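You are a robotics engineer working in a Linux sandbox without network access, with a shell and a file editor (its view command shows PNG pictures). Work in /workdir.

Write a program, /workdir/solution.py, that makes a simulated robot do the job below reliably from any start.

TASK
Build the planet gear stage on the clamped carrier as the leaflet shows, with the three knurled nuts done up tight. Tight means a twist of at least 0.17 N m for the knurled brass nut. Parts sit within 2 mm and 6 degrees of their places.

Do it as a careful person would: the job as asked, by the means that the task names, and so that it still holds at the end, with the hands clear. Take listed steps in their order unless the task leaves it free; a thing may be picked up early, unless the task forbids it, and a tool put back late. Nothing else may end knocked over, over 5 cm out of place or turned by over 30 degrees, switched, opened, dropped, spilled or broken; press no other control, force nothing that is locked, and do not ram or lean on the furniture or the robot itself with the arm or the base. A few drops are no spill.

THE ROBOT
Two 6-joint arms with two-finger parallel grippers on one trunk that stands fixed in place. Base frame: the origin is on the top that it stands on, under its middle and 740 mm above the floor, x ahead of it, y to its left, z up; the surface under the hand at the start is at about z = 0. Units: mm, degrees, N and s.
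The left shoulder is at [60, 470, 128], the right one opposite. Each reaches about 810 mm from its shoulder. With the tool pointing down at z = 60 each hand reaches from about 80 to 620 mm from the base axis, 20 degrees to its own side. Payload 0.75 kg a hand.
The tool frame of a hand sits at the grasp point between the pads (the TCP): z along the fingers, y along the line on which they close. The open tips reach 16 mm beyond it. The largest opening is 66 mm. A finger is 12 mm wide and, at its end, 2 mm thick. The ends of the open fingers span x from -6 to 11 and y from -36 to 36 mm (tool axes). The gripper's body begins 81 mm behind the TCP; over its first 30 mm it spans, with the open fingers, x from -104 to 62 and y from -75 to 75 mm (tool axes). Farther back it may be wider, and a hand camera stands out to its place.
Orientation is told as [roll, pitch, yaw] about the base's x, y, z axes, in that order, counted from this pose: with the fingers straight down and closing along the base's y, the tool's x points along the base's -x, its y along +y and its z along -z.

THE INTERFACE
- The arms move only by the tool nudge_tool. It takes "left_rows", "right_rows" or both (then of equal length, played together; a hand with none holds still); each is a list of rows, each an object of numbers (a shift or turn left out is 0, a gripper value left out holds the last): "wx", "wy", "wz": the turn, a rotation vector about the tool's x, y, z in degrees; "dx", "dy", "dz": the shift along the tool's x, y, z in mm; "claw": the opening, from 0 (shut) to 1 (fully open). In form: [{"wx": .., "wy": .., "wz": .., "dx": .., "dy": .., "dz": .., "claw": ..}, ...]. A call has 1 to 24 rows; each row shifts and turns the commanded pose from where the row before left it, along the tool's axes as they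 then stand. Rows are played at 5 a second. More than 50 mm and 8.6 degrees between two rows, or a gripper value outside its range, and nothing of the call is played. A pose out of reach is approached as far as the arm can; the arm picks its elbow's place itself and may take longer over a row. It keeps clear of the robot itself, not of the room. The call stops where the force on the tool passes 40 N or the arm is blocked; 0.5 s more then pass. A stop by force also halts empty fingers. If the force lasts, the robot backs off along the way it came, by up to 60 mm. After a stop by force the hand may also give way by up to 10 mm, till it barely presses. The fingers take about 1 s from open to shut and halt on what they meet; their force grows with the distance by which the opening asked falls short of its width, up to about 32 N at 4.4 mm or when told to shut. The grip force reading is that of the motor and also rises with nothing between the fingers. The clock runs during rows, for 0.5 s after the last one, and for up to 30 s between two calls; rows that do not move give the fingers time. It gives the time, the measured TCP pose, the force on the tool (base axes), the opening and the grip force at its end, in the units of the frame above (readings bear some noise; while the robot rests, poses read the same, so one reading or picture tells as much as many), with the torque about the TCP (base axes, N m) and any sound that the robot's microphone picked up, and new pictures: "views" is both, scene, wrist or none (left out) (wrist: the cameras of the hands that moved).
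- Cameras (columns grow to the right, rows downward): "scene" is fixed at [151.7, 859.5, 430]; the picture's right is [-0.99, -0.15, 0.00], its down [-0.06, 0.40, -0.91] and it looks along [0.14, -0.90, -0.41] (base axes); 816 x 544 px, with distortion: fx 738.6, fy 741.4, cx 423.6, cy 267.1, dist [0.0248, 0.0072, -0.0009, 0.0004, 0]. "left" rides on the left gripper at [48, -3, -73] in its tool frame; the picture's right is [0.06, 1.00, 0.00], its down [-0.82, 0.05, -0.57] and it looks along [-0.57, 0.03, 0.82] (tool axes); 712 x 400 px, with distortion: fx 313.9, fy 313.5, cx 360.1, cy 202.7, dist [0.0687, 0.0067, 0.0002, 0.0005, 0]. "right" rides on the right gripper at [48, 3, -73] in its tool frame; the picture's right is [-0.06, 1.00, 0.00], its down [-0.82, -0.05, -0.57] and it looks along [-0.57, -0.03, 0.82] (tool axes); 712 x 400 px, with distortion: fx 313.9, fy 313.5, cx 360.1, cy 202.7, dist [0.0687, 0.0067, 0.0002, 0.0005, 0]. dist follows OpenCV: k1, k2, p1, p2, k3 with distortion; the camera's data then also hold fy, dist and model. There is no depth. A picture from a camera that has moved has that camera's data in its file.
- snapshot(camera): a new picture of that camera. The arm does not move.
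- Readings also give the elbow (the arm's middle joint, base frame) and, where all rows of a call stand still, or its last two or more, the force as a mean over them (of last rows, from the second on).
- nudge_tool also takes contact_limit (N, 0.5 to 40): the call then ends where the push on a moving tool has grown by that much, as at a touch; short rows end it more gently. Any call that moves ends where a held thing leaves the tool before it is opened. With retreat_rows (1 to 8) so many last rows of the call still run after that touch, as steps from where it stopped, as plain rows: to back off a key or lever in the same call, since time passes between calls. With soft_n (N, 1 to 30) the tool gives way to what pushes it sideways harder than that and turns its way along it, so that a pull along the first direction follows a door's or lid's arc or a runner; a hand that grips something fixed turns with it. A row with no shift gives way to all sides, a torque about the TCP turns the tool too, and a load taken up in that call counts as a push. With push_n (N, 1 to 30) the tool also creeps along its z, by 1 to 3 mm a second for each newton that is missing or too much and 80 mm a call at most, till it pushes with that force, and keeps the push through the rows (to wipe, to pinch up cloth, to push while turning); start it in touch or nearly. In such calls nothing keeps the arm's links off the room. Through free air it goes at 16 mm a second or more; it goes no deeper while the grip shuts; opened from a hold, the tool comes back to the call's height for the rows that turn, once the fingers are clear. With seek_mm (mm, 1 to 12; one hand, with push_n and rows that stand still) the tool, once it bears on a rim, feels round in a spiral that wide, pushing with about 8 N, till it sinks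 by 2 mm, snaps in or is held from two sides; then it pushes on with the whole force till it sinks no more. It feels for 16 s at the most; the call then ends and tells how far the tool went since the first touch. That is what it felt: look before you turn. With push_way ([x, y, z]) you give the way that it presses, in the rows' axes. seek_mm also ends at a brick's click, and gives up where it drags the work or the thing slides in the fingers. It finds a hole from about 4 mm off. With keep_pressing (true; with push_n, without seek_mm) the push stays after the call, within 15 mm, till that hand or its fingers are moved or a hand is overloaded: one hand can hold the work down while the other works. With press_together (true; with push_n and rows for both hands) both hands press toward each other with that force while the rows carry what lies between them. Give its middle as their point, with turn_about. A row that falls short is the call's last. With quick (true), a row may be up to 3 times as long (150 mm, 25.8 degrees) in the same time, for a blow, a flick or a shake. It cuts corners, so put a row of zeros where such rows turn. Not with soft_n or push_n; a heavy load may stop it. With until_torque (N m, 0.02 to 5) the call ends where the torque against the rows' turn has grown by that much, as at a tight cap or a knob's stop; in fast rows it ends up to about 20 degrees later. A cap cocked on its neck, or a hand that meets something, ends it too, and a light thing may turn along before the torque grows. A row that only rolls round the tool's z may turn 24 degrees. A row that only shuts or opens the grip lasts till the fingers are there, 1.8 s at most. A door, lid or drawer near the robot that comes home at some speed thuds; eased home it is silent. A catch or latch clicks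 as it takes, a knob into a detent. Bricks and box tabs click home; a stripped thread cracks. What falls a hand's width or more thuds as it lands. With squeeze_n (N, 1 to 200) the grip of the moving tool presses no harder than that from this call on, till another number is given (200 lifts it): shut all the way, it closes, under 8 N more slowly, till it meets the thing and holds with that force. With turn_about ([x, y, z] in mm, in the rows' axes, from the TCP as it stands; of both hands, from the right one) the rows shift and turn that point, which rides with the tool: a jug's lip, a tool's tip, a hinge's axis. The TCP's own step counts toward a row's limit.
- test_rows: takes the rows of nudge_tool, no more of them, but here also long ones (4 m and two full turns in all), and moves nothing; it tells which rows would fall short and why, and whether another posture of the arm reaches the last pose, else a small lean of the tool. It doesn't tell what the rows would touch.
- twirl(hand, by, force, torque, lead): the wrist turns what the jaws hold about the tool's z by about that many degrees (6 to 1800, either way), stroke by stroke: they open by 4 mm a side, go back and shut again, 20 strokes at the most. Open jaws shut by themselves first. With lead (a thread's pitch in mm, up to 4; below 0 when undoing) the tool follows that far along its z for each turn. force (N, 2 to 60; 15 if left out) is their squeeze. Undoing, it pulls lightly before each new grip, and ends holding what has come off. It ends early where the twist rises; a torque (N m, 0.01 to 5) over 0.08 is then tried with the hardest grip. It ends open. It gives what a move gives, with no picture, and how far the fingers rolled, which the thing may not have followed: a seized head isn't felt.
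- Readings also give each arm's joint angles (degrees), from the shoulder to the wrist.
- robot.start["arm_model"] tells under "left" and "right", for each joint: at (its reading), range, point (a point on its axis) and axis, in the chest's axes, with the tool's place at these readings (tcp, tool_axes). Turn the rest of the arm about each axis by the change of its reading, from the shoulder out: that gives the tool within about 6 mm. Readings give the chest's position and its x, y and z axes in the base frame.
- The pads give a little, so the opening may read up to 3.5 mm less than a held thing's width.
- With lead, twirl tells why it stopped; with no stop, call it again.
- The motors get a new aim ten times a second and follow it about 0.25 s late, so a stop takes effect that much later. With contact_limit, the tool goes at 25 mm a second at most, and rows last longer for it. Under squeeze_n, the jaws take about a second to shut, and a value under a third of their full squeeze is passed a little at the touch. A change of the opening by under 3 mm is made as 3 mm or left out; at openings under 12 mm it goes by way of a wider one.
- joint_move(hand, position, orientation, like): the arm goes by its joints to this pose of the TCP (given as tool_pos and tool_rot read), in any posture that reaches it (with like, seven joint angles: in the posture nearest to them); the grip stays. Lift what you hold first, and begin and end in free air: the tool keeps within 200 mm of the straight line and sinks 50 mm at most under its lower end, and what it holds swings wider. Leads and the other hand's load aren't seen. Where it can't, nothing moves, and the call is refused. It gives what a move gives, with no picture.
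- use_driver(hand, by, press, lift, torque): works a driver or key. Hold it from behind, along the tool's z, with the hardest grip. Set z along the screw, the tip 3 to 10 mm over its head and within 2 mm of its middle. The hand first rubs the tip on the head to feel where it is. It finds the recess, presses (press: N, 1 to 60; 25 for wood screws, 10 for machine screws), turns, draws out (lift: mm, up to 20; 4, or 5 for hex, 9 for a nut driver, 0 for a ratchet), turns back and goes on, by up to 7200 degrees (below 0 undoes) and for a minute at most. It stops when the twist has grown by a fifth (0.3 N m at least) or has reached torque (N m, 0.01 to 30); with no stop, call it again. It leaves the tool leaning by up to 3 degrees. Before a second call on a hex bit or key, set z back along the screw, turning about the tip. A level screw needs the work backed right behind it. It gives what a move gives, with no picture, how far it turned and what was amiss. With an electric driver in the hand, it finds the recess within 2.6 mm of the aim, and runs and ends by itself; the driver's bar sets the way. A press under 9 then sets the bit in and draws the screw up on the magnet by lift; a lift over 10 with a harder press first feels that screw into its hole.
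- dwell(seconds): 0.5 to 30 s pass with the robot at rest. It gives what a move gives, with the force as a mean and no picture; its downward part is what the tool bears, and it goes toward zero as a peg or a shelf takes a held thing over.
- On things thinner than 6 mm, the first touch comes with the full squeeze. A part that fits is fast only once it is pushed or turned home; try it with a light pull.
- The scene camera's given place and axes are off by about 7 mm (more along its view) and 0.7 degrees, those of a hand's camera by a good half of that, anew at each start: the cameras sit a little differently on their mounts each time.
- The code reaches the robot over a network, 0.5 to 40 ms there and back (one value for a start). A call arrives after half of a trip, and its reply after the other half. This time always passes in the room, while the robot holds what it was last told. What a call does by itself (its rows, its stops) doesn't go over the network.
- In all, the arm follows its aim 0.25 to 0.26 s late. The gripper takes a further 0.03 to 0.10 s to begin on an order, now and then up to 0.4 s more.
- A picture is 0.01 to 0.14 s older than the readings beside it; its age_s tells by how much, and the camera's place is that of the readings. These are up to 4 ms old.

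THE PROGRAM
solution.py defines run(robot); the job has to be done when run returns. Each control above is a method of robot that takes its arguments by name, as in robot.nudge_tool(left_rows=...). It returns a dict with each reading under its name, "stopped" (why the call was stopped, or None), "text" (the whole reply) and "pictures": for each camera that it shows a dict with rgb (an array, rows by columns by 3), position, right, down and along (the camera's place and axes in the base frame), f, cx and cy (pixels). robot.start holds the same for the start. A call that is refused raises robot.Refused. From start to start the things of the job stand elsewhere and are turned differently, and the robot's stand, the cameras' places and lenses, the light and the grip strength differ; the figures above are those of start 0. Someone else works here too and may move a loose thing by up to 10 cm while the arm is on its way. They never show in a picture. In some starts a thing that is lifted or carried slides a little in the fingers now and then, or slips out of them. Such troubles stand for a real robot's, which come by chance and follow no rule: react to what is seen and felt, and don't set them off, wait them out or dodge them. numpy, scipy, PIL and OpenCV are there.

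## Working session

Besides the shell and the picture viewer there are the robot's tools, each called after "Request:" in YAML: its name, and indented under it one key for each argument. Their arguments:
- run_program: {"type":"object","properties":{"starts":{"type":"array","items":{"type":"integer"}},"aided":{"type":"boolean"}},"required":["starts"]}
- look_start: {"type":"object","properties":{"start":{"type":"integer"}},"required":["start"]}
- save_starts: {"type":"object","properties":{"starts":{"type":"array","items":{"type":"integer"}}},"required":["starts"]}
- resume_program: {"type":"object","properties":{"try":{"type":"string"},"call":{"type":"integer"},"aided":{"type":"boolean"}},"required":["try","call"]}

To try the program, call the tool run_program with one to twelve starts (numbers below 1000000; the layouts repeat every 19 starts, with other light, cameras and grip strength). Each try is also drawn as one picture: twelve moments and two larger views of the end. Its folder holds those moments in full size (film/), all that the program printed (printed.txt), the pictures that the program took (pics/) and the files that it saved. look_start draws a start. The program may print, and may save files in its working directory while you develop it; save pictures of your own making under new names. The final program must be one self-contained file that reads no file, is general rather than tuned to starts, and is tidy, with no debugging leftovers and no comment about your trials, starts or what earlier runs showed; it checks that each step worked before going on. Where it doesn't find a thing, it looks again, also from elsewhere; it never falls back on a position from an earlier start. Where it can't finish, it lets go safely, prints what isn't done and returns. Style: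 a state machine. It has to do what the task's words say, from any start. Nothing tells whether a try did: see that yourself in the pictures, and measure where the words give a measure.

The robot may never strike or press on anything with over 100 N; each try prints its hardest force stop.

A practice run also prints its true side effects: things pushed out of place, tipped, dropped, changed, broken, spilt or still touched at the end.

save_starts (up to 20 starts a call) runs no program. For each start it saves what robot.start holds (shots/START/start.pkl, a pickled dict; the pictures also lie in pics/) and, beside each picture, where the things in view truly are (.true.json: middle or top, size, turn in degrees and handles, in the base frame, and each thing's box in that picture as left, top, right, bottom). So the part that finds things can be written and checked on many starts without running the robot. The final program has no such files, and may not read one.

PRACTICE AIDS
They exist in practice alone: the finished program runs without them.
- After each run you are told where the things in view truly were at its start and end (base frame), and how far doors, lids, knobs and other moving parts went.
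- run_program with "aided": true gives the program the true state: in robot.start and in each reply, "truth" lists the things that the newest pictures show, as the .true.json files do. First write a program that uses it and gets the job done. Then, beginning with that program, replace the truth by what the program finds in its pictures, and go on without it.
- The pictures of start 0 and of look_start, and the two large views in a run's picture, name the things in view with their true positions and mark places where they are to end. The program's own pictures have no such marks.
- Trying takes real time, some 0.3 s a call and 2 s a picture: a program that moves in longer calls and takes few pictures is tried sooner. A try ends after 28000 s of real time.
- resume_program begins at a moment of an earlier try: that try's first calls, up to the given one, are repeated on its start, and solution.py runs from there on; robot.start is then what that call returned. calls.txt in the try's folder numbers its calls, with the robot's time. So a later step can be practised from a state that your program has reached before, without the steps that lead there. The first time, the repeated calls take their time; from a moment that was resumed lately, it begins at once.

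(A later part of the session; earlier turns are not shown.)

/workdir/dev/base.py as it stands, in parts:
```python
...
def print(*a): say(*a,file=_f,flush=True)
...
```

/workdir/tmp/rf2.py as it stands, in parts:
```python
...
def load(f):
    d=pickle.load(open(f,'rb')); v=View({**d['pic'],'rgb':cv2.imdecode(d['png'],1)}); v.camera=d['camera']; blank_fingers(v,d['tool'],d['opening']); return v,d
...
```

```bash
cd /workdir; cat src/50_kinematics.py | sed -n 1,140p; cat dev/rec.py; cat mk.sh
```

```text
# ---------------------------------------------------------------- kinematics and calibration

HANDS = ('left', 'right')
JOINTS = [0, 1, 3, 4, 5, 6]     # waist, shoulder, elbow, forearm roll, wrist pitch, wrist roll
HAND_LENGTH = 199.7             # from the wrist to the TCP


def wrist_of(tools):
    return tools[..., :3, 3] - HAND_LENGTH * tools[..., :3, 2]


class Chain:
    """The kinematics of one arm, for joint angles as its motors read them."""

    LOW = np.array([-60.0, -70.0, 20.0, -110.0, 12.0, -168.0])
    HIGH = np.array([76.5, 64.0, 165.0, 110.0, 118.0, 168.0])     # farther in, the waist meets the trunk

    def __init__(self, start, hand):
        model = start['arm_model'][hand]
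        chest = pose(np.array(start['chest axes']).T, start['chest position'])
        self.zero = np.array(model['at'])[JOINTS]
        self.axes = unit(np.array(model['axis'])[JOINTS]) @ chest[:3, :3].T
        self.points = apply(chest, np.array(model['point'])[JOINTS])
        self.tool = chest @ pose(Rotation.from_matrix(np.array(model['tool_axes']).T).as_matrix(), model['tcp'])
        self.shoulder = self.points[1]
        self.upper, self.lower = norm(self.points[2] - self.shoulder), norm(wrist_of(self.tool) - self.points[2])
        self.home = self.posture(self.tool)
        self.signs = np.sign(wrap(self.posture(self.forward(self.zero + 1)) - self.home))

    def links(self, angles):
        """The tool's pose, and each joint's axis and a point on it."""
        frame, axes, points = np.eye(4), [], []
        for axis, point, turn in zip(self.axes, self.points, angles - self.zero):
            axes.append(frame[:3, :3] @ axis)
            points.append(frame[:3, :3] @ point + frame[:3, 3])
            rotation = rot(axis * turn)
            frame = frame @ pose(rotation, point - rotation @ point)
        return frame @ self.tool, np.array(axes), np.array(points)

    def forward(self, angles):
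        return self.links(angles)[0]

    def rates(self, angles, about=None):
        """The tool's step (told about a point, else the TCP) for a degree of each joint."""
        tool, axes, points = self.links(angles)
        about = tool[:3, 3] if about is None else about
        return np.vstack([np.radians(np.cross(axes, about - points)).T, axes.T])

    def load(self, angles):
        """About the torque (N m) that the arm's own weight puts on each joint."""
        tool, axes, points = self.links(angles)
        wrist = wrist_of(tool)
        masses = [(1, 0.8, 0.3 * points[1] + 0.7 * points[2]), (2, 0.73, 0.37 * points[2] + 0.63 * wrist),
                  (5, 0.57, wrist + 92 * tool[:3, 2])]
        return np.array([sum(axes[joint] @ np.cross(at - points[joint], -0.00981 * mass * UP)
                             for last, mass, at in masses if joint <= last) for joint in range(6)])

    def posture(self, tools):
        """The angles between the links, elbow up, for one or many poses of the tool."""
        reach = wrist_of(tools) - self.shoulder
        out, length = unit(reach * (1, 1, 0)), np.linalg.norm(reach, axis=-1)
        bend = np.arccos(np.clip((length ** 2 - self.upper ** 2 - self.lower ** 2) / (2 * self.upper * self.lower), -1, 1))
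        rise = (np.arcsin(reach[..., 2] / length)
                + np.arctan2(self.lower * np.sin(bend), self.upper + self.lower * np.cos(bend)))
        fore = out * np.cos(rise - bend)[..., None] + UP * np.sin(rise - bend)[..., None]
        side, along, across = np.cross(UP, out), tools[..., :3, 2], tools[..., :3, 1]
        hinge = unit(np.cross(fore, along))
        return np.degrees(np.stack([np.arctan2(out[..., 1], out[..., 0]), rise, bend,
                                    np.arctan2(dot(np.cross(side, hinge), fore), dot(side, hinge)),
                                    np.arccos(np.clip(dot(fore, along), -1, 1)),
                                    np.arctan2(dot(np.cross(hinge, across), along), dot(hinge, across))], -1))

    def solve(self, tools):
        """The joint angles for one or many poses; the elbow is straight where they lie too far."""
        return wrap(self.zero + self.signs * (self.posture(tools) - self.home))

    def margins(self, angles):
        return np.minimum(angles - self.LOW, self.HIGH - angles)

    def room_to_roll(self, angles, way):
        """How far the wrist can turn on clockwise (way 1) or back (way -1)."""
        return self.HIGH[5] - way * self.signs[5] * angles[..., 5]


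class Calibration:
    """Kalman filter for how far each joint truly stands from its reading, and for where things are.

    Each arm has six offsets and three compliances (shoulder, elbow, wrist pitch). The carrier has a
    place and a turn, and the loose part that is being watched has a place on the table.
    """

    ARM = {'left': slice(0, 9), 'right': slice(9, 18)}
    CARRIER, WATCHED = slice(18, 22), slice(22, 24)
    DRIFT = np.array([0.05, 0.07, 0.1, 0.15, 0.15, 0.1])     # offsets' wander over 30 degrees of travel

    def __init__(self):
        self.state = np.r_[[0, 0.8, 0, 0, 0, 0, -0.11, 0, 0] * 2, np.zeros(6)]
        self.covariance = np.diag(np.r_[[1.5, 1.0, 1.2, 4.0, 1.2, 3.5, 0.06, 0.3, 0.6] * 2, 20, 20, 2, 3, 1, 1] ** 2)

    @property
    def carrier(self):
        return upright(*self.state[self.CARRIER])

    @property
    def table(self):
        return self.state[self.CARRIER][2]

    @property
    def watched(self):
        return upright(*self.state[self.WATCHED], self.table)

    def watch(self, place, spread):
        self.state[self.WATCHED] = place[:2]
        self.covariance[self.WATCHED, :] = self.covariance[:, self.WATCHED] = 0
        self.covariance[self.WATCHED, self.WATCHED] = spread ** 2 * np.eye(2)

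    @staticmethod
    def terms(chain, angles):
        return np.c_[np.eye(6), np.diag(chain.load(angles))[:, [1, 2, 4]]]

    def error(self, hand, chain, angles):
        return self.terms(chain, angles) @ self.state[self.ARM[hand]]

    def travelled(self, hand, change):
        at = np.arange(6) + self.ARM[hand].start
        self.covariance[at, at] += self.DRIFT ** 2 * min(abs(change).max() / 30, 1.5)

    def sensitivity(self, hand, chain, angles, frame, on_carrier):
        """How the seen pose of the carrier, or else of the watched part, changes with the state."""
        rates = np.zeros((6, len(self.state)))
        true_angles = angles + self.error(hand, chain, angles)
        rates[:, self.ARM[hand]] = -chain.rates(true_angles, frame[:3, 3]) @ self.terms(chain, angles)
        rates[2, self.CARRIER.start + 2] = 1
        if on_carrier:
            rates[[0, 1, 5], self.CARRIER.start + np.array([0, 1, 3])] = 1
        else:
            rates[:2, self.WATCHED] = np.eye(2)
        return rates

    def spread(self, rates, scatter):
import pickle, time, os, sys
np.set_printoptions(precision=1,suppress=True,linewidth=200)
_f=open('out.txt','w') if '/runs/' in os.getcwd() else sys.stdout
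class Rec:
    now=None
    def __init__(s,robot,n=0):
        s.r=robot; s.n=n; s.Refused=robot.Refused; s.start=robot.start; s.log=[('start',{},s.strip(robot.start))]; s.t=0; s.t0=time.time(); s.last=dict(robot.start); Rec.now=s
    def strip(s,o): return {**o,'pictures':{a:{x:y for x,y in b.items() if x!='rgb'} for a,b in o.get('pictures',{}).items()}}
    def __getattr__(s,n):
        if n.startswith('__'): raise AttributeError(n)
        def f(**k):
            o=getattr(s.r,n)(**k); s.n+=1; s.log.append((n,k,s.strip(o))); s.t=o.get('t',s.t); s.last.update(o); return o
        return f
    def __reduce__(s): return (_rec,())
    def save(s): pickle.dump(s.log,open('log.pkl','wb'))
def _rec(): return Rec.now
def trace(*a):
    r=Rec.now; _f.write('%d %.0fs '%(r.n,r.t)+' '.join('%.2f'%x if isinstance(x,float) else str(x) for x in a)+'\n'); _f.flush()
def shot(name,view,items):
    im=(255*(np.clip(view.rgb[...,::-1],0,255)/255)**.75).astype(np.uint8); im=cv2.resize(im,None,fx=2,fy=2,interpolation=cv2.INTER_CUBIC)
    for it in items:
        p,t,w=view.edges(*it)
        if len(p)==0: continue
        off,tr,_=view.match(it[1],p,t,w,2)
        for (u,v),t in zip(view.project(apply(it[1],p))*2+.5,tr/w): cv2.circle(im,(int(u*16),int(v*16)),12,(0,255,0) if t>.4 else (0,0,255),-1,cv2.LINE_AA,4)
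    os.makedirs('ov',exist_ok=True); cv2.imwrite('ov/%04d_%s.jpg'%(Rec.now.n,name),im)
NAMES={'planet pin':'pin','flanged bronze bush':'bush','planet gear':'planet','toothed ring gear':'ring','sun gear shaft':'sun','carrier top plate':'plate','sun shaft bearing':'bearing','knurled brass nut':'nut'}
def truth(name,near,within=40):
    T=[t for t in Rec.now.last.get('truth',[]) if NAMES.get(t['name'])==name and norm(np.subtract(t['centre'][:2],near[:2]))<within]
    if not T: return None
    t=min(T,key=lambda t:norm(np.subtract(t['centre'][:2],near[:2]))); return (t['centre'],t['foot_top_z'],t['tilt'],t['yaw'])
class _P(pickle.Pickler):
    def persistent_id(s,o):
        if isinstance(o,type) and globals().get(o.__name__) is o and o.__module__==_P.__module__: return ('c',o.__name__)
        if isinstance(o,Kind): return ('k',o.name)
        if isinstance(o,Rec): return ('r','')
        if isinstance(o,State): return ('s',o.name)
class _U(pickle.Unpickler):
    def persistent_load(s,p): return globals()[p[1]] if p[0]=='c' else Rec.now if p[0]=='r' else State[p[1]] if p[0]=='s' else next(k for k in KINDS if k.name==p[1])
import io
def _make(c,d):
    o=object.__new__(c); o.__dict__.update(d); return o
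class _P(_P):
    def persistent_id(s,o):
        if o is _make: return ('c','_make')
        return super().persistent_id(o)
    def reducer_override(s,o):
        if not isinstance(o,type) and type(o).__module__==_P.__module__ and hasattr(o,'__dict__') and not callable(o): return (_make,(type(o),{}),{k:v for k,v in o.__dict__.items() if k not in('picture','last_view')})
        return NotImplemented
def dump(o,name):
    with open(name,'wb') as f: _P(f).dump(o)
def undump(name): return _U(open(name,'rb')).load()
#!/bin/sh
# usage: mk.sh devfile...  (dev build) 
cd /workdir && cat src/[0-9]*.py "$@" > solution.py && python -c "import ast;ast.parse(open('solution.py').read())"
```

```bash
cd /workdir; cp solution.py old/solution_v8.py; cat > solution.py <<'E'
def run(robot):
    print(robot.start['text'])
E
python - <<'E'
import json
for n in (25,27,29,31):
    d=json.load(open(f'runs/038_start210/pics/{n:03d}_right.json')); print(n,{k:d[k] for k in ('position','along','right') if k in d})
E
grep -n "def outlook" -A14 src/65_table.py; grep -n "class Survey" -A60 src/65_table.py
```

```text
25 {'position': [284.0, -424.6, 332.7], 'along': [0.3676, 0.108, -0.9236], 'right': [-0.1023, 0.9919, 0.0753]}
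27 {'position': [163.2, -428.7, 322.4], 'along': [-0.2595, 0.3856, -0.8854], 'right': [-0.8592, -0.5109, 0.0293]}
29 {'position': [391.0, -242.2, 332.4], 'along': [0.2856, 0.2551, -0.9238], 'right': [-0.5222, 0.8498, 0.0732]}
31 {'position': [370.6, -412.9, 336.4], 'along': [0.3751, 0.1068, -0.9208], 'right': [-0.101, 0.9922, 0.074]}
170:def outlook(arm, azimuth, radius, roll):
171-    """A pose from which the hand's camera looks over the table; azimuth counts towards the other arm."""
172-    azimuth *= -np.sign(arm.chain.shoulder[1])
173-    turn = rot([0, 0, azimuth + roll]) @ TOOL_DOWN @ rot([0, 12, 0])
174-    return pose(turn, np.r_[arm.chain.shoulder[:2] + polar(radius, azimuth), 440] + HAND_LENGTH * turn[:, 2])
175-
176-
177-class Survey:
178-    """Keeps track of where a thing may lie unseen, and picks the views that show most of that."""
179-
180-    def __init__(self, arms):
181-        self.spots = np.array([(x, y, 10.0) for x in range(-60, 701, 20) for y in range(-600, 601, 20)])
182-        apart = np.min([np.linalg.norm(self.spots[:, :2] - arm.chain.shoulder[:2], axis=1) for arm in arms], 0)
183-        self.area = (apart > 120) & (apart < 700) & (np.linalg.norm(self.spots, axis=1) > 90)
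184-        self.doubt = np.zeros(len(self.spots))
--
187:    def outlooks_of(self, arm):
188-        view = arm.view()
189-        room = cv2.distanceTransform(np.pad(view.free, 1).astype(np.uint8), cv2.DIST_L2, 3)
190-        for tool in [outlook(arm, azimuth, radius, roll) for azimuth in (-15, 10, 35, 55, 72)
191-                     for radius in (130, 220, 310, 400, 480) for roll in (-70, 0, 70)]:
192-            if arm.margins(tool).min() > 2:
193-                view.camera = tool @ arm.mount
194-                u, v = np.clip(np.round(view.project(self.spots)) + 1, 0, np.array(room.shape[::-1]) - 1).astype(int).T
195-                distance = np.linalg.norm(self.spots - view.eye, axis=1)
196-                margin = room[v, u] * distance / view.focal[0]
197-                yield arm, tool, 0.9 * np.clip(margin / 40, 0, 1) * np.clip((620 - distance) / 170, 0, 1)
198-
199-    def suspect(self, everywhere, near=None, spread=70.0):
200-        self.doubt = everywhere * self.area
201-        if near is not None:
177:class Survey:
178-    """Keeps track of where a thing may lie unseen, and picks the views that show most of that."""
179-
180-    def __init__(self, arms):
181-        self.spots = np.array([(x, y, 10.0) for x in range(-60, 701, 20) for y in range(-600, 601, 20)])
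182-        apart = np.min([np.linalg.norm(self.spots[:, :2] - arm.chain.shoulder[:2], axis=1) for arm in arms], 0)
183-        self.area = (apart > 120) & (apart < 700) & (np.linalg.norm(self.spots, axis=1) > 90)
184-        self.doubt = np.zeros(len(self.spots))
185-        self.outlooks = [entry for arm in arms for entry in self.outlooks_of(arm)]
186-
187-    def outlooks_of(self, arm):
188-        view = arm.view()
189-        room = cv2.distanceTransform(np.pad(view.free, 1).astype(np.uint8), cv2.DIST_L2, 3)
190-        for tool in [outlook(arm, azimuth, radius, roll) for azimuth in (-15, 10, 35, 55, 72)
191-                     for radius in (130, 220, 310, 400, 480) for roll in (-70, 0, 70)]:
192-            if arm.margins(tool).min() > 2:
193-                view.camera = tool @ arm.mount
194-                u, v = np.clip(np.round(view.project(self.spots)) + 1, 0, np.array(room.shape[::-1]) - 1).astype(int).T
195-                distance = np.linalg.norm(self.spots - view.eye, axis=1)
196-                margin = room[v, u] * distance / view.focal[0]
197-                yield arm, tool, 0.9 * np.clip(margin / 40, 0, 1) * np.clip((620 - distance) / 170, 0, 1)
198-
199-    def suspect(self, everywhere, near=None, spread=70.0):
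200-        self.doubt = everywhere * self.area
201-        if near is not None:
202-            self.doubt = self.doubt + 30 * np.exp(-(np.linalg.norm(self.spots[:, :2] - near[:2], axis=1) / spread) ** 2 / 2)
203-
204-    @property
205-    def done(self):
206-        return self.doubt[self.area].mean() < 0.05
207-
208-    def next_view(self, active):
209-        """The arm and the pose that show most for the time that it takes to get there."""
210-        def worth(entry):
211-            arm, tool, shows = entry
212-            step = step_between(arm.tool, tool)
213-            return shows @ self.doubt / (3 + max(norm(step[:3]) / 150, norm(step[3:]) / 35) + 10 * (arm is not active))
214-
215-        arm, tool, shows = max(self.outlooks, key=worth)
216-        self.doubt = self.doubt * (1 - shows)
217-        return arm, tool
218-
219-
220-def locate_carrier(view):
221-    """The carrier's rough pose, from its blue base plate, or None."""
222-    tint = view.tint
223-    blue = (tint[..., 1] > 0.2) & (tint[..., 1] - tint[..., 0] > 0.38) & (tint[..., 2] > -1.5) & view.free
224-    blue = cv2.morphologyEx(blue.astype(np.uint8), cv2.MORPH_OPEN, np.ones((3, 3)))
225-    count, labels, stats, _ = cv2.connectedComponentsWithStats(grown(blue, 12).astype(np.uint8))
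226-    for label in 1 + np.argsort(-stats[1:, cv2.CC_STAT_AREA])[:3]:
227-        pixels = np.argwhere((labels == label) & (blue > 0))[::4, ::-1]
228-        if len(pixels) < 50:
229-            break
230-        middle, size, angle = cv2.minAreaRect(view.on_level(pixels, 10)[:, :2].astype(np.float32))
231-        yaw = wrap(angle + 90 * (size[0] > size[1]), 180)
232-        fit = max((view.find(CARRIER, upright(*middle, 0, turn), np.diag(np.square([12.0, 12, 8, 3, 3, 4])))
233-                   for turn in (0, yaw, yaw + 180)), key=SCORE)
234-        if fit.score > 0.35:
235-            return fit.pose
236-    return None
237-
```

Request:
resume_program:
  try: "038_start210"
  call: 28

```text
start 210: the program ran to its end; ended at 127 s after 0 calls; force stops 1, the hardest at 42 N; side effects: none; picture: runs/039_start210/film.png
truly, at the start (base frame, mm): planet pin middle [113.0, 78.0, 20.0], turned -142.0 degrees; flanged bronze bush middle [164.0, 87.0, 10.0], turned -128.0 degrees; planet gear middle [42.0, 287.0, 8.0], turned 15.0 degrees; planet pin middle [62.0, 55.0, 20.0], turned -149.0 degrees; flanged bronze bush middle [99.0, 135.0, 10.0], turned 175.0 degrees; planet gear middle [246.0, 51.0, 8.0], turned -39.0 degrees; planet pin middle [280.0, 139.0, 20.0], turned 124.0 degrees; flanged bronze bush middle [345.0, 133.0, 10.0], turned 12.0 degrees; planet gear middle [79.0, 223.0, 8.0], turned -95.0 degrees; toothed ring gear middle [21.0, -291.0, 9.0], turned -152.0 degrees; sun gear shaft middle [57.0, -175.0, 27.0], turned -80.0 degrees; carrier top plate middle [274.0, -462.0, 9.0], turned -171.0 degrees; sun shaft bearing middle [132.0, -278.0, 4.0], turned -106.0 degrees; knurled brass nut middle [263.0, -174.0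, 11.0], turned -86.0 degrees; knurled brass nut middle [197.0, -324.0, 11.0], turned -21.0 degrees; knurled brass nut middle [185.0, -163.0, 11.0], turned 5.0 degrees
truly, at the end (base frame, mm): planet pin middle [113.0, 78.0, 20.0], turned -142.0 degrees; flanged bronze bush middle [164.0, 87.0, 10.0], turned -128.0 degrees; planet gear middle [42.0, 287.0, 8.0], turned 15.0 degrees; planet pin middle [62.0, 55.0, 20.0], turned -149.0 degrees; flanged bronze bush middle [99.0, 135.0, 10.0], turned 175.0 degrees; planet gear middle [246.0, 51.0, 8.0], turned -39.0 degrees; planet pin middle [280.0, 139.0, 20.0], turned 124.0 degrees; flanged bronze bush middle [345.0, 133.0, 10.0], turned 12.0 degrees; planet gear middle [79.0, 223.0, 8.0], turned -95.0 degrees; toothed ring gear middle [21.0, -291.0, 9.0], turned -152.0 degrees; sun gear shaft middle [57.0, -175.0, 27.0], turned -80.0 degrees; carrier top plate middle [274.0, -462.0, 9.0], turned -171.0 degrees; sun shaft bearing middle [132.0, -278.0, 4.0], turned -106.0 degrees; knurled brass nut middle [263.0, -174.0, 11.0], turned -86.0 degrees; knurled brass nut middle [197.0, -324.0, 11.0], turned -21.0 degrees; knurled brass nut middle [185.0, -163.0, 11.0], turned 5.0 degrees
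t: 127.2
left_tool_pos: [463.9, 343.3, 246.5]
left_tool_rot: [-1.4, 15.0, -18.7]
left_wrist_force: [3.2, -1.5, 8.2]
left_wrist_torque: [-0.38, -0.91, 0.08]
left_opening: 66.1
left_grasp_force: 0.1
left_joint angles: [16.9, 25.4, 0.0, 52.0, 1.1, 117.7, -1.2]
left_elbow: [234.0, 416.9, 374.0]
right_tool_pos: [237.7, -459.9, 250.6]
right_tool_rot: [5.2, 12.4, 0.2]
right_wrist_force: [1.8, 0.6, 1.5]
right_wrist_torque: [0.0, 0.15, 0.03]
right_opening: 66.1
right_grasp_force: 0.0
right_joint angles: [-2.1, -26.2, 0.0, 112.1, 4.9, 106.6, -0.8]
right_elbow: [-19.1, -466.9, 424.0]
left joints allow a turn about the tool's z of: [170.0, -170.0]
chest position: [-0.1, 0.2, 128.1]
chest axes: [[1.0, 0.0, 0.0001], [0.0, 1.0, 0.0], [-0.0001, 0.0, 1.0]]
stops so far: 1, the hardest at 42 N
stopped in row 8 (left hand): the force on the tool passed its limit at 42 N (the readings are from after the stop); the commanded pose is now the measured one
```

View /workdir/runs/039_start210/film.png

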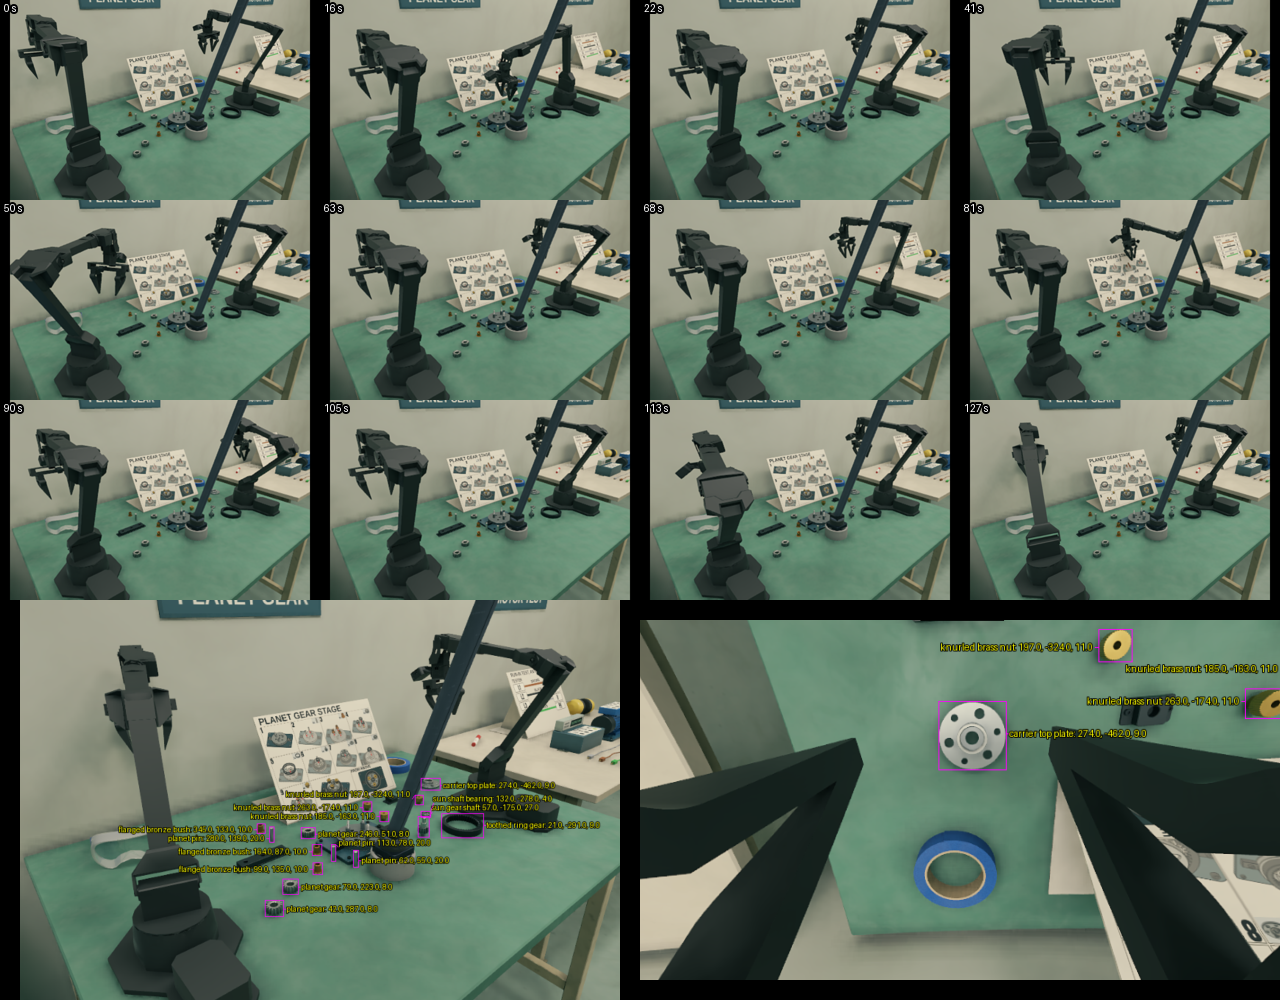

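```bash
cd /workdir; ./mk.sh; md5sum solution.py; python - <<'E'
import json,glob
for f in sorted(glob.glob('runs/038_start210/pics/0[0-4]*_[lr]*.json')):
    d=json.load(open(f)); print(f[-14:],d['position'],d['along'],{k:v for k,v in d.items() if k in('t','time','age_s')})
E
```

```text
5f96f49fed3b31c81db2b1f3e49cf2ed  solution.py
/000_left.json [349.7, 467.7, 355.7] [0.5618, 0.0346, -0.8266] {'age_s': 0.044}
000_right.json [227.8, -369.4, 360.2] [0.5663, -0.0345, -0.8235] {'age_s': 0.041}
004_right.json [156.5, -157.5, 327.7] [0.1598, 0.3754, -0.913] {'age_s': 0.018}
006_right.json [124.2, -211.0, 278.6] [0.0863, 0.5631, -0.8219] {'age_s': 0.026}
007_right.json [142.4, -127.8, 199.7] [0.0969, 0.5573, -0.8246] {'age_s': 0.046}
/011_left.json [156.3, 145.5, 275.9] [0.1307, -0.5707, -0.8107] {'age_s': 0.041}
/012_left.json [172.9, 72.1, 199.4] [0.1428, -0.5478, -0.8243] {'age_s': 0.029}
/014_left.json [179.8, 85.7, 329.9] [0.168, -0.3494, -0.9217] {'age_s': 0.023}
/015_left.json [246.9, 333.3, 331.3] [0.3456, -0.1773, -0.9215] {'age_s': 0.029}
/017_left.json [284.2, 426.9, 328.4] [0.3766, -0.01, -0.9263] {'age_s': 0.02}
/018_left.json [135.4, 352.8, 330.2] [0.2727, -0.2886, -0.9178] {'age_s': 0.018}
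/020_left.json [286.2, 137.9, 331.1] [0.2682, -0.2862, -0.9198] {'age_s': 0.031}
023_right.json [191.7, -438.6, 329.7] [0.3656, 0.1059, -0.9247] {'age_s': 0.044}
025_right.json [284.0, -424.6, 332.7] [0.3676, 0.108, -0.9236] {'age_s': 0.039}
027_right.json [163.2, -428.7, 322.4] [-0.2595, 0.3856, -0.8854] {'age_s': 0.045}
029_right.json [391.0, -242.2, 332.4] [0.2856, 0.2551, -0.9238] {'age_s': 0.015}
031_right.json [370.6, -412.9, 336.4] [0.3751, 0.1068, -0.9208] {'age_s': 0.04}
032_right.json [133.1, -552.0, 322.7] [0.2797, 0.3756, -0.8835] {'age_s': 0.014}
034_right.json [268.3, -68.4, 326.8] [-0.3643, 0.2814, -0.8877] {'age_s': 0.038}
/038_left.json [417.3, 337.5, 330.7] [0.137, 0.3666, -0.9203] {'age_s': 0.023}
/039_left.json [148.7, 383.9, 329.1] [0.1509, 0.3634, -0.9193] {'age_s': 0.035}
/041_left.json [23.6, 352.9, 329.0] [0.3897, 0.0385, -0.9201] {'age_s': 0.017}
/042_left.json [387.8, 235.0, 329.3] [0.344, -0.1712, -0.9233] {'age_s': 0.025}
/044_left.json [437.7, 351.9, 329.7] [0.329, -0.0981, -0.9393] {'age_s': 0.026}
/046_left.json [131.1, 558.4, 327.9] [0.2864, -0.2879, -0.9139] {'age_s': 0.039}
/048_left.json [263.1, 135.2, 233.2] [0.4493, 0.0654, -0.891] {'age_s': 0.041}
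/049_left.json [250.0, 135.1, 148.9] [0.4484, 0.0614, -0.8917] {'age_s': 0.021}
```

Request:
run_program:
  starts: [214,215,216,217,218,219]

```text
start 214: the program ran to its end; ended at 1535 s after 711 calls; force stops 0; side effects: none; picture: runs/040_start214/film.png
truly, at the start (base frame, mm): planet pin middle [288.0, 432.0, 20.0], turned -39.0 degrees; flanged bronze bush middle [370.0, -165.0, 10.0], turned 118.0 degrees; planet gear middle [202.0, 161.0, 8.0], turned -102.0 degrees; planet pin middle [414.0, 156.0, 20.0], turned 6.0 degrees; flanged bronze bush middle [428.0, -22.0, 10.0], turned 137.0 degrees; planet gear middle [410.0, 65.0, 8.0], turned 88.0 degrees; planet pin middle [283.0, 288.0, 20.0], turned 25.0 degrees; flanged bronze bush middle [103.0, 196.0, 10.0], turned 138.0 degrees; planet gear middle [207.0, 305.0, 8.0], turned -48.0 degrees; toothed ring gear middle [278.0, -161.0, 9.0], turned -10.0 degrees; carrier top plate middle [290.0, -323.0, 9.0], turned 11.0 degrees; sun shaft bearing middle [126.0, -311.0, 4.0], turned 83.0 degrees; knurled brass nut middle [119.0, -197.0, 11.0], turned 113.0 degrees; knurled brass nut middle [141.0, -129.0, 11.0], turned 62.0 degrees; knurled brass nut middle [71.0, -312.0, 11.0], turned -126.0 degrees; leaflet middle [589.0, 54.0, 133.0], turned -85.0 degrees
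truly, at the end (base frame, mm): planet pin middle [271.0, 48.0, 32.0], turned -168.0 degrees; planet gear middle [312.0, 25.0, 34.0], turned -72.0 degrees; planet gear middle [271.0, 48.0, 34.0], turned 98.0 degrees; planet pin middle [312.0, 25.0, 32.0], turned -59.0 degrees; toothed ring gear middle [286.0, 24.0, 33.0], turned 50.0 degrees; sun gear shaft middle [285.0, 25.0, 41.0], turned 5.0 degrees; carrier top plate middle [285.0, 25.0, 52.0], turned 30.0 degrees; sun shaft bearing middle [285.0, 25.0, 58.0], turned 5.0 degrees; knurled brass nut middle [256.0, 25.0, 63.0], turned 78.0 degrees; knurled brass nut middle [299.0, 50.0, 63.0], turned -60.0 degrees; knurled brass nut middle [299.0, 0.0, 63.0], turned 149.0 degrees; safety goggles middle [605.0, 475.0, 37.0], turned -105.0 degrees; masking tape middle [605.0, -445.0, 13.0], turned -80.0 degrees
The stage is built and the three nuts are tight.

start 215: the program ran to its end; ended at 1585 s after 721 calls; force stops 0; side effects: none; picture: runs/040_start215/film.png
truly, at the start (base frame, mm): planet pin middle [357.0, 211.0, 20.0], turned -75.0 degrees; flanged bronze bush middle [415.0, 362.0, 10.0], turned 124.0 degrees; planet gear middle [227.0, 321.0, 8.0], turned 170.0 degrees; planet pin middle [496.0, 163.0, 20.0], turned 143.0 degrees; flanged bronze bush middle [169.0, 32.0, 10.0], turned 14.0 degrees; planet gear middle [430.0, 91.0, 8.0], turned 18.0 degrees; planet pin middle [438.0, -17.0, 20.0], turned -45.0 degrees; flanged bronze bush middle [260.0, 148.0, 10.0], turned -22.0 degrees; planet gear middle [479.0, 262.0, 8.0], turned -49.0 degrees; toothed ring gear middle [127.0, -115.0, 9.0], turned -46.0 degrees; sun gear shaft middle [385.0, -215.0, 27.0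], turned -107.0 degrees; carrier top plate middle [421.0, -477.0, 9.0], turned 105.0 degrees; sun shaft bearing middle [444.0, -139.0, 4.0], turned 10.0 degrees; knurled brass nut middle [569.0, -350.0, 11.0], turned -133.0 degrees; knurled brass nut middle [313.0, -160.0, 11.0], turned 131.0 degrees; knurled brass nut middle [229.0, 35.0, 11.0], turned -178.0 degrees
truly, at the end (base frame, mm): planet pin middle [321.0, -2.0, 32.0], turned 155.0 degrees; flanged bronze bush middle [321.0, -49.0, 34.0], turned 68.0 degrees; planet gear middle [321.0, -49.0, 34.0], turned -23.0 degrees; planet pin middle [321.0, -49.0, 32.0], turned 79.0 degrees; flanged bronze bush middle [321.0, -2.0, 34.0], turned -102.0 degrees; planet gear middle [321.0, -2.0, 34.0], turned 3.0 degrees; planet pin middle [362.0, -25.0, 32.0], turned -58.0 degrees; flanged bronze bush middle [362.0, -25.0, 34.0], turned -8.0 degrees; planet gear middle [362.0, -25.0, 34.0], turned -143.0 degrees; toothed ring gear middle [334.0, -25.0, 33.0], turned -55.0 degrees; sun gear shaft middle [335.0, -25.0, 41.0], turned -92.0 degrees; carrier top plate middle [335.0, -25.0, 52.0], turned 150.0 degrees; sun shaft bearing middle [335.0, -25.0, 58.0], turned -165.0 degrees; knurled brass nut middle [306.0, -25.0, 63.0], turned -168.0 degrees; knurled brass nut middle [349.0, 0.0, 63.0], turned 96.0 degrees; knurled brass nut middle [349.0, -50.0, 63.0], turned 135.0 degrees
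The stage is built and the three nuts are tight.

start 216: the program ran to its end; ended at 1765 s after 798 calls; force stops 10, the hardest at 40 N; side effects: none; picture: runs/040_start216/film.png
truly, at the start (base frame, mm): planet pin middle [522.0, -23.0, 20.0], turned -151.0 degrees; flanged bronze bush middle [250.0, 322.0, 10.0], turned 126.0 degrees; planet gear middle [156.0, 162.0, 8.0], turned 44.0 degrees; planet pin middle [351.0, 335.0, 20.0], turned 167.0 degrees; planet gear middle [498.0, 214.0, 8.0], turned -169.0 degrees; planet pin middle [615.0, 358.0, 20.0], turned -91.0 degrees; flanged bronze bush middle [553.0, 313.0, 10.0], turned -8.0 degrees; planet gear middle [233.0, 173.0, 8.0], turned 47.0 degrees; toothed ring gear middle [130.0, -127.0, 9.0], turned 39.0 degrees; sun gear shaft middle [375.0, -201.0, 27.0], turned -12.0 degrees; carrier top plate middle [284.0, -184.0, 9.0], turned 156.0 degrees; sun shaft bearing middle [440.0, -308.0, 4.0], turned 55.0 degrees; knurled brass nut middle [421.0, -368.0, 11.0], turned -62.0 degrees; knurled brass nut middle [448.0, -20.0, 11.0], turned -51.0 degrees; knurled brass nut middle [171.0, -276.0, 11.0], turned -23.0 degrees; leaflet middle [649.0, 48.0, 133.0], turned -90.0 degrees
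truly, at the end (base frame, mm): planet pin middle [321.0, 52.0, 32.0], turned -11.0 degrees; planet pin middle [362.0, 75.0, 32.0], turned 79.0 degrees; planet gear middle [321.0, 52.0, 34.0], turned 4.0 degrees; planet pin middle [321.0, 98.0, 32.0], turned -131.0 degrees; planet gear middle [362.0, 76.0, 34.0], turned 14.0 degrees; toothed ring gear middle [336.0, 75.0, 33.0], turned -100.0 degrees; sun gear shaft middle [335.0, 75.0, 41.0], turned 49.0 degrees; carrier top plate middle [335.0, 75.0, 52.0], turned 150.0 degrees; sun shaft bearing middle [335.0, 75.0, 58.0], turned 71.0 degrees; knurled brass nut middle [306.0, 75.0, 63.0], turned -30.0 degrees; knurled brass nut middle [349.0, 100.0, 63.0], turned -124.0 degrees; knurled brass nut middle [349.0, 50.0, 63.0], turned -168.0 degrees; safety goggles middle [655.0, 525.0, 37.0], turned -105.0 degrees
The stage is built and the three nuts are tight.

start 217: the program ran to its end; ended at 1608 s after 744 calls; force stops 0; side effects: none; picture: runs/040_start217/film.png
truly, at the start (base frame, mm): planet pin middle [375.0, 153.0, 20.0], turned 115.0 degrees; flanged bronze bush middle [118.0, 303.0, 10.0], turned 27.0 degrees; planet gear middle [532.0, 245.0, 8.0], turned -10.0 degrees; planet pin middle [260.0, 253.0, 20.0], turned 175.0 degrees; flanged bronze bush middle [217.0, 415.0, 10.0], turned 62.0 degrees; planet gear middle [527.0, 149.0, 8.0], turned -81.0 degrees; planet pin middle [185.0, 141.0, 20.0], turned -160.0 degrees; flanged bronze bush middle [413.0, 270.0, 10.0], turned 108.0 degrees; planet gear middle [329.0, 239.0, 8.0], turned 168.0 degrees; toothed ring gear middle [183.0, -190.0, 9.0], turned -160.0 degrees; sun gear shaft middle [448.0, -219.0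, 27.0], turned 51.0 degrees; carrier top plate middle [350.0, -163.0, 9.0], turned 78.0 degrees; sun shaft bearing middle [489.0, -112.0, 4.0], turned 43.0 degrees; knurled brass nut middle [344.0, -422.0, 11.0], turned -146.0 degrees; knurled brass nut middle [440.0, -381.0, 11.0], turned 26.0 degrees; knurled brass nut middle [500.0, -312.0, 11.0], turned -3.0 degrees
truly, at the end (base frame, mm): planet pin middle [412.0, 25.0, 32.0], turned 34.0 degrees; planet gear middle [371.0, 48.0, 34.0], turned -109.0 degrees; planet pin middle [372.0, 48.0, 32.0], turned -178.0 degrees; planet gear middle [372.0, 1.0, 34.0], turned -135.0 degrees; planet pin middle [372.0, 1.0, 32.0], turned -79.0 degrees; planet gear middle [412.0, 25.0, 34.0], turned 85.0 degrees; toothed ring gear middle [384.0, 25.0, 33.0], turned 129.0 degrees; sun gear shaft middle [385.0, 25.0, 41.0], turned 106.0 degrees; carrier top plate middle [385.0, 24.0, 52.0], turned 150.0 degrees; sun shaft bearing middle [385.0, 25.0, 58.0], turned 135.0 degrees; knurled brass nut middle [356.0, 25.0, 63.0], turned -148.0 degrees; knurled brass nut middle [399.0, 0.0, 63.0], turned 30.0 degrees; knurled brass nut middle [399.0, 50.0, 63.0], turned 23.0 degrees
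The stage is built and the three nuts are tight.

start 218: the program ran to its end; ended at 1692 s after 766 calls; force stops 1, the hardest at 40 N; side effects: none; picture: runs/040_start218/film.png
truly, at the start (base frame, mm): planet pin middle [175.0, 272.0, 20.0], turned 177.0 degrees; flanged bronze bush middle [481.0, -125.0, 10.0], turned 157.0 degrees; planet gear middle [519.0, 224.0, 8.0], turned 88.0 degrees; planet pin middle [221.0, 20.0, 20.0], turned 126.0 degrees; flanged bronze bush middle [461.0, 60.0, 10.0], turned 115.0 degrees; planet gear middle [222.0, 272.0, 8.0], turned 162.0 degrees; planet pin middle [431.0, 99.0, 20.0], turned 115.0 degrees; flanged bronze bush middle [323.0, 324.0, 10.0], turned -70.0 degrees; planet gear middle [307.0, 273.0, 8.0], turned 79.0 degrees; toothed ring gear middle [243.0, -255.0, 9.0], turned 157.0 degrees; sun gear shaft middle [280.0, -374.0, 27.0], turned 110.0 degrees; carrier top plate middle [374.0, -194.0, 9.0], turned -79.0 degrees; sun shaft bearing middle [204.0, -40.0, 4.0], turned 78.0 degrees; knurled brass nut middle [423.0, -442.0, 11.0], turned 157.0 degrees; knurled brass nut middle [103.0, -186.0, 11.0], turned -20.0 degrees; knurled brass nut middle [430.0, -335.0, 11.0], turned -12.0 degrees
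truly, at the end (base frame, mm): planet pin middle [321.0, -2.0, 32.0], turned 101.0 degrees; planet gear middle [322.0, -49.0, 34.0], turned -178.0 degrees; planet pin middle [362.0, -25.0, 32.0], turned -169.0 degrees; planet gear middle [321.0, -2.0, 34.0], turned 36.0 degrees; planet pin middle [322.0, -49.0, 32.0], turned 11.0 degrees; planet gear middle [362.0, -26.0, 34.0], turned 4.0 degrees; toothed ring gear middle [335.0, -24.0, 33.0], turned -143.0 degrees; sun gear shaft middle [335.0, -25.0, 41.0], turned 109.0 degrees; carrier top plate middle [335.0, -25.0, 52.0], turned -90.0 degrees; sun shaft bearing middle [335.0, -25.0, 58.0], turned 31.0 degrees; knurled brass nut middle [306.0, -25.0, 63.0], turned 127.0 degrees; knurled brass nut middle [349.0, -50.0, 63.0], turned -70.0 degrees; knurled brass nut middle [350.0, 0.0, 63.0], turned -54.0 degrees; safety goggles middle [655.0, 425.0, 37.0], turned -105.0 degrees
The stage is built and the three nuts are tight.

start 219: the program ran to its end; ended at 1871 s after 830 calls; force stops 0; side effects: none; picture: runs/040_start219/film.png
truly, at the start (base frame, mm): planet pin middle [417.0, 367.0, 20.0], turned 136.0 degrees; flanged bronze bush middle [437.0, 92.0, 10.0], turned -134.0 degrees; planet gear middle [340.0, 140.0, 8.0], turned -32.0 degrees; planet pin middle [355.0, 196.0, 20.0], turned -33.0 degrees; flanged bronze bush middle [448.0, -28.0, 10.0], turned -167.0 degrees; planet gear middle [261.0, 215.0, 8.0], turned -43.0 degrees; planet pin middle [179.0, 131.0, 20.0], turned 108.0 degrees; flanged bronze bush middle [181.0, 352.0, 10.0], turned -139.0 degrees; planet gear middle [491.0, 167.0, 8.0], turned 22.0 degrees; toothed ring gear middle [181.0,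 -158.0, 9.0], turned 171.0 degrees; sun gear shaft middle [402.0, -197.0, 27.0], turned -44.0 degrees; carrier top plate middle [409.0, -446.0, 9.0], turned 53.0 degrees; sun shaft bearing middle [399.0, -325.0, 4.0], turned 94.0 degrees; knurled brass nut middle [496.0, -137.0, 11.0], turned 176.0 degrees; knurled brass nut middle [446.0, -348.0, 11.0], turned 21.0 degrees; knurled brass nut middle [287.0, -264.0, 11.0], turned 34.0 degrees
truly, at the end (base frame, mm): planet pin middle [362.0, -25.0, 32.0], turned 73.0 degrees; flanged bronze bush middle [362.0, -24.0, 34.0], turned -120.0 degrees; planet gear middle [362.0, -24.0, 34.0], turned -120.0 degrees; flanged bronze bush middle [322.0, -48.0, 34.0], turned -21.0 degrees; planet gear middle [322.0, -1.0, 34.0], turned -34.0 degrees; planet pin middle [322.0, -48.0, 32.0], turned 169.0 degrees; planet gear middle [322.0, -49.0, 34.0], turned -26.0 degrees; toothed ring gear middle [334.0, -26.0, 33.0], turned -139.0 degrees; sun gear shaft middle [335.0, -25.0, 41.0], turned -84.0 degrees; carrier top plate middle [335.0, -25.0, 52.0], turned 150.0 degrees; sun shaft bearing middle [335.0, -25.0, 58.0], turned 20.0 degrees; knurled brass nut middle [350.0, -50.0, 63.0], turned -36.0 degrees; knurled brass nut middle [306.0, -25.0, 63.0], turned 41.0 degrees; knurled brass nut middle [350.0, 0.0, 63.0], turned 15.0 degrees; safety goggles middle [655.0, 425.0, 37.0], turned -105.0 degrees
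The stage is built and the three nuts are tight.
```

View /workdir/runs/040_start216/film.png

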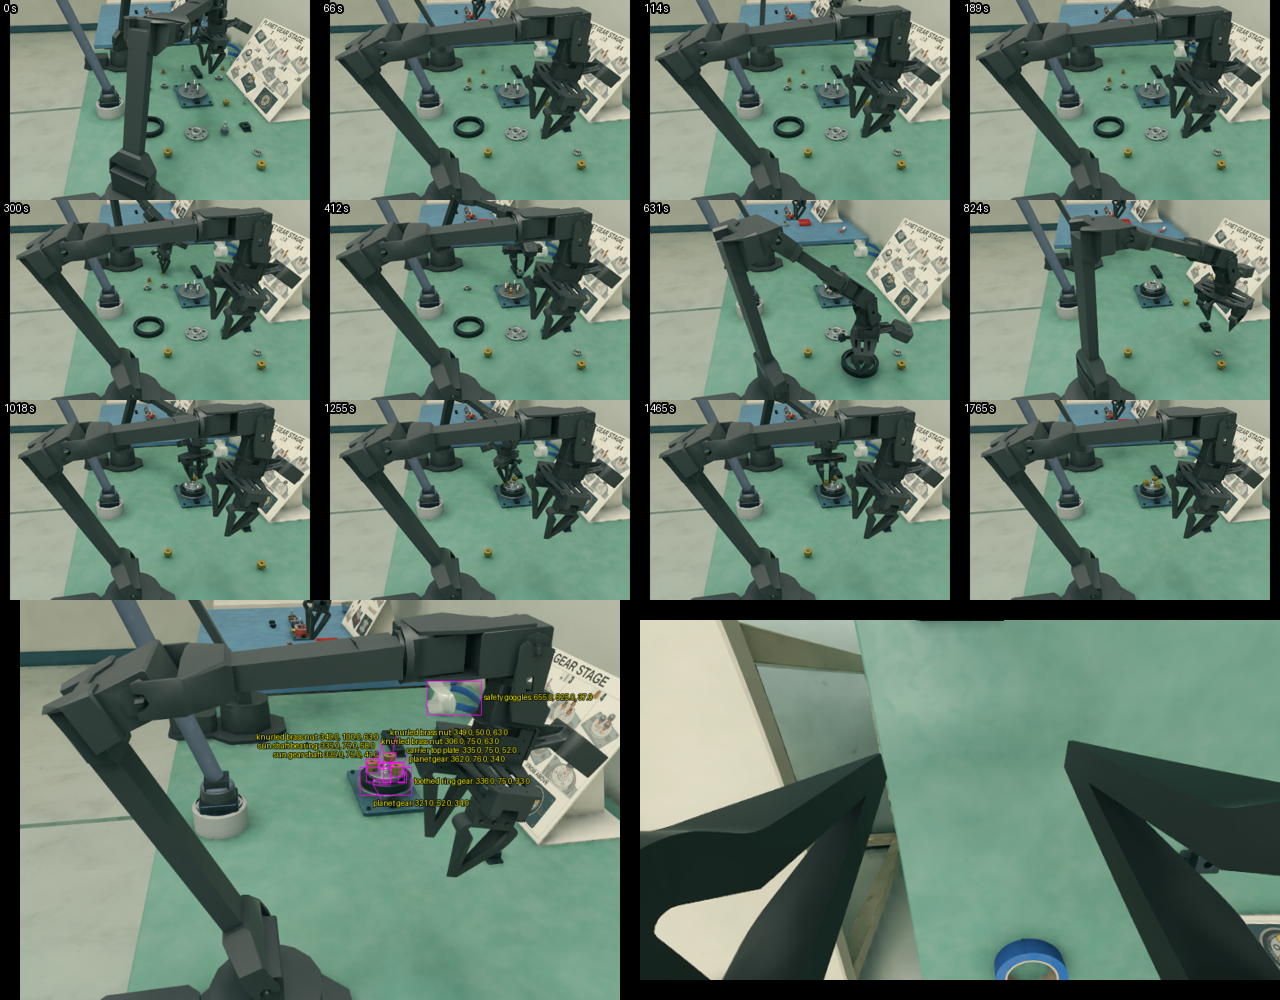

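```bash
cd /workdir; for s in 214 215 216 217 218 219; do echo "== $s"; grep -n -v "nudge_tool" runs/040_start$s/calls.txt | grep -v snapshot | cut -d: -f2- | tr '\n' ';' | cut -c1-1800; echo; done; grep -i -c stop runs/040_start216/calls.txt
```

```text
== 214
1 2.2 s joint_move;3 5.9 s joint_move;

== 215
1 1.7 s joint_move;3 5.4 s joint_move;492 1161.8 s joint_move;

== 216
1 2.2 s joint_move;3 6.2 s joint_move;191 525.8 s joint_move;197 534.3 s joint_move;202 539.5 s joint_move;218 587.2 s joint_move;227 600.2 s joint_move;233 609.0 s joint_move;

== 217
1 2.3 s joint_move;3 6.4 s joint_move;590 1323.3 s joint_move;

== 218
1 1.9 s joint_move;3 5.8 s joint_move;374 956.3 s joint_move;

== 219
1 2.3 s joint_move;3 6.1 s joint_move;

0
```

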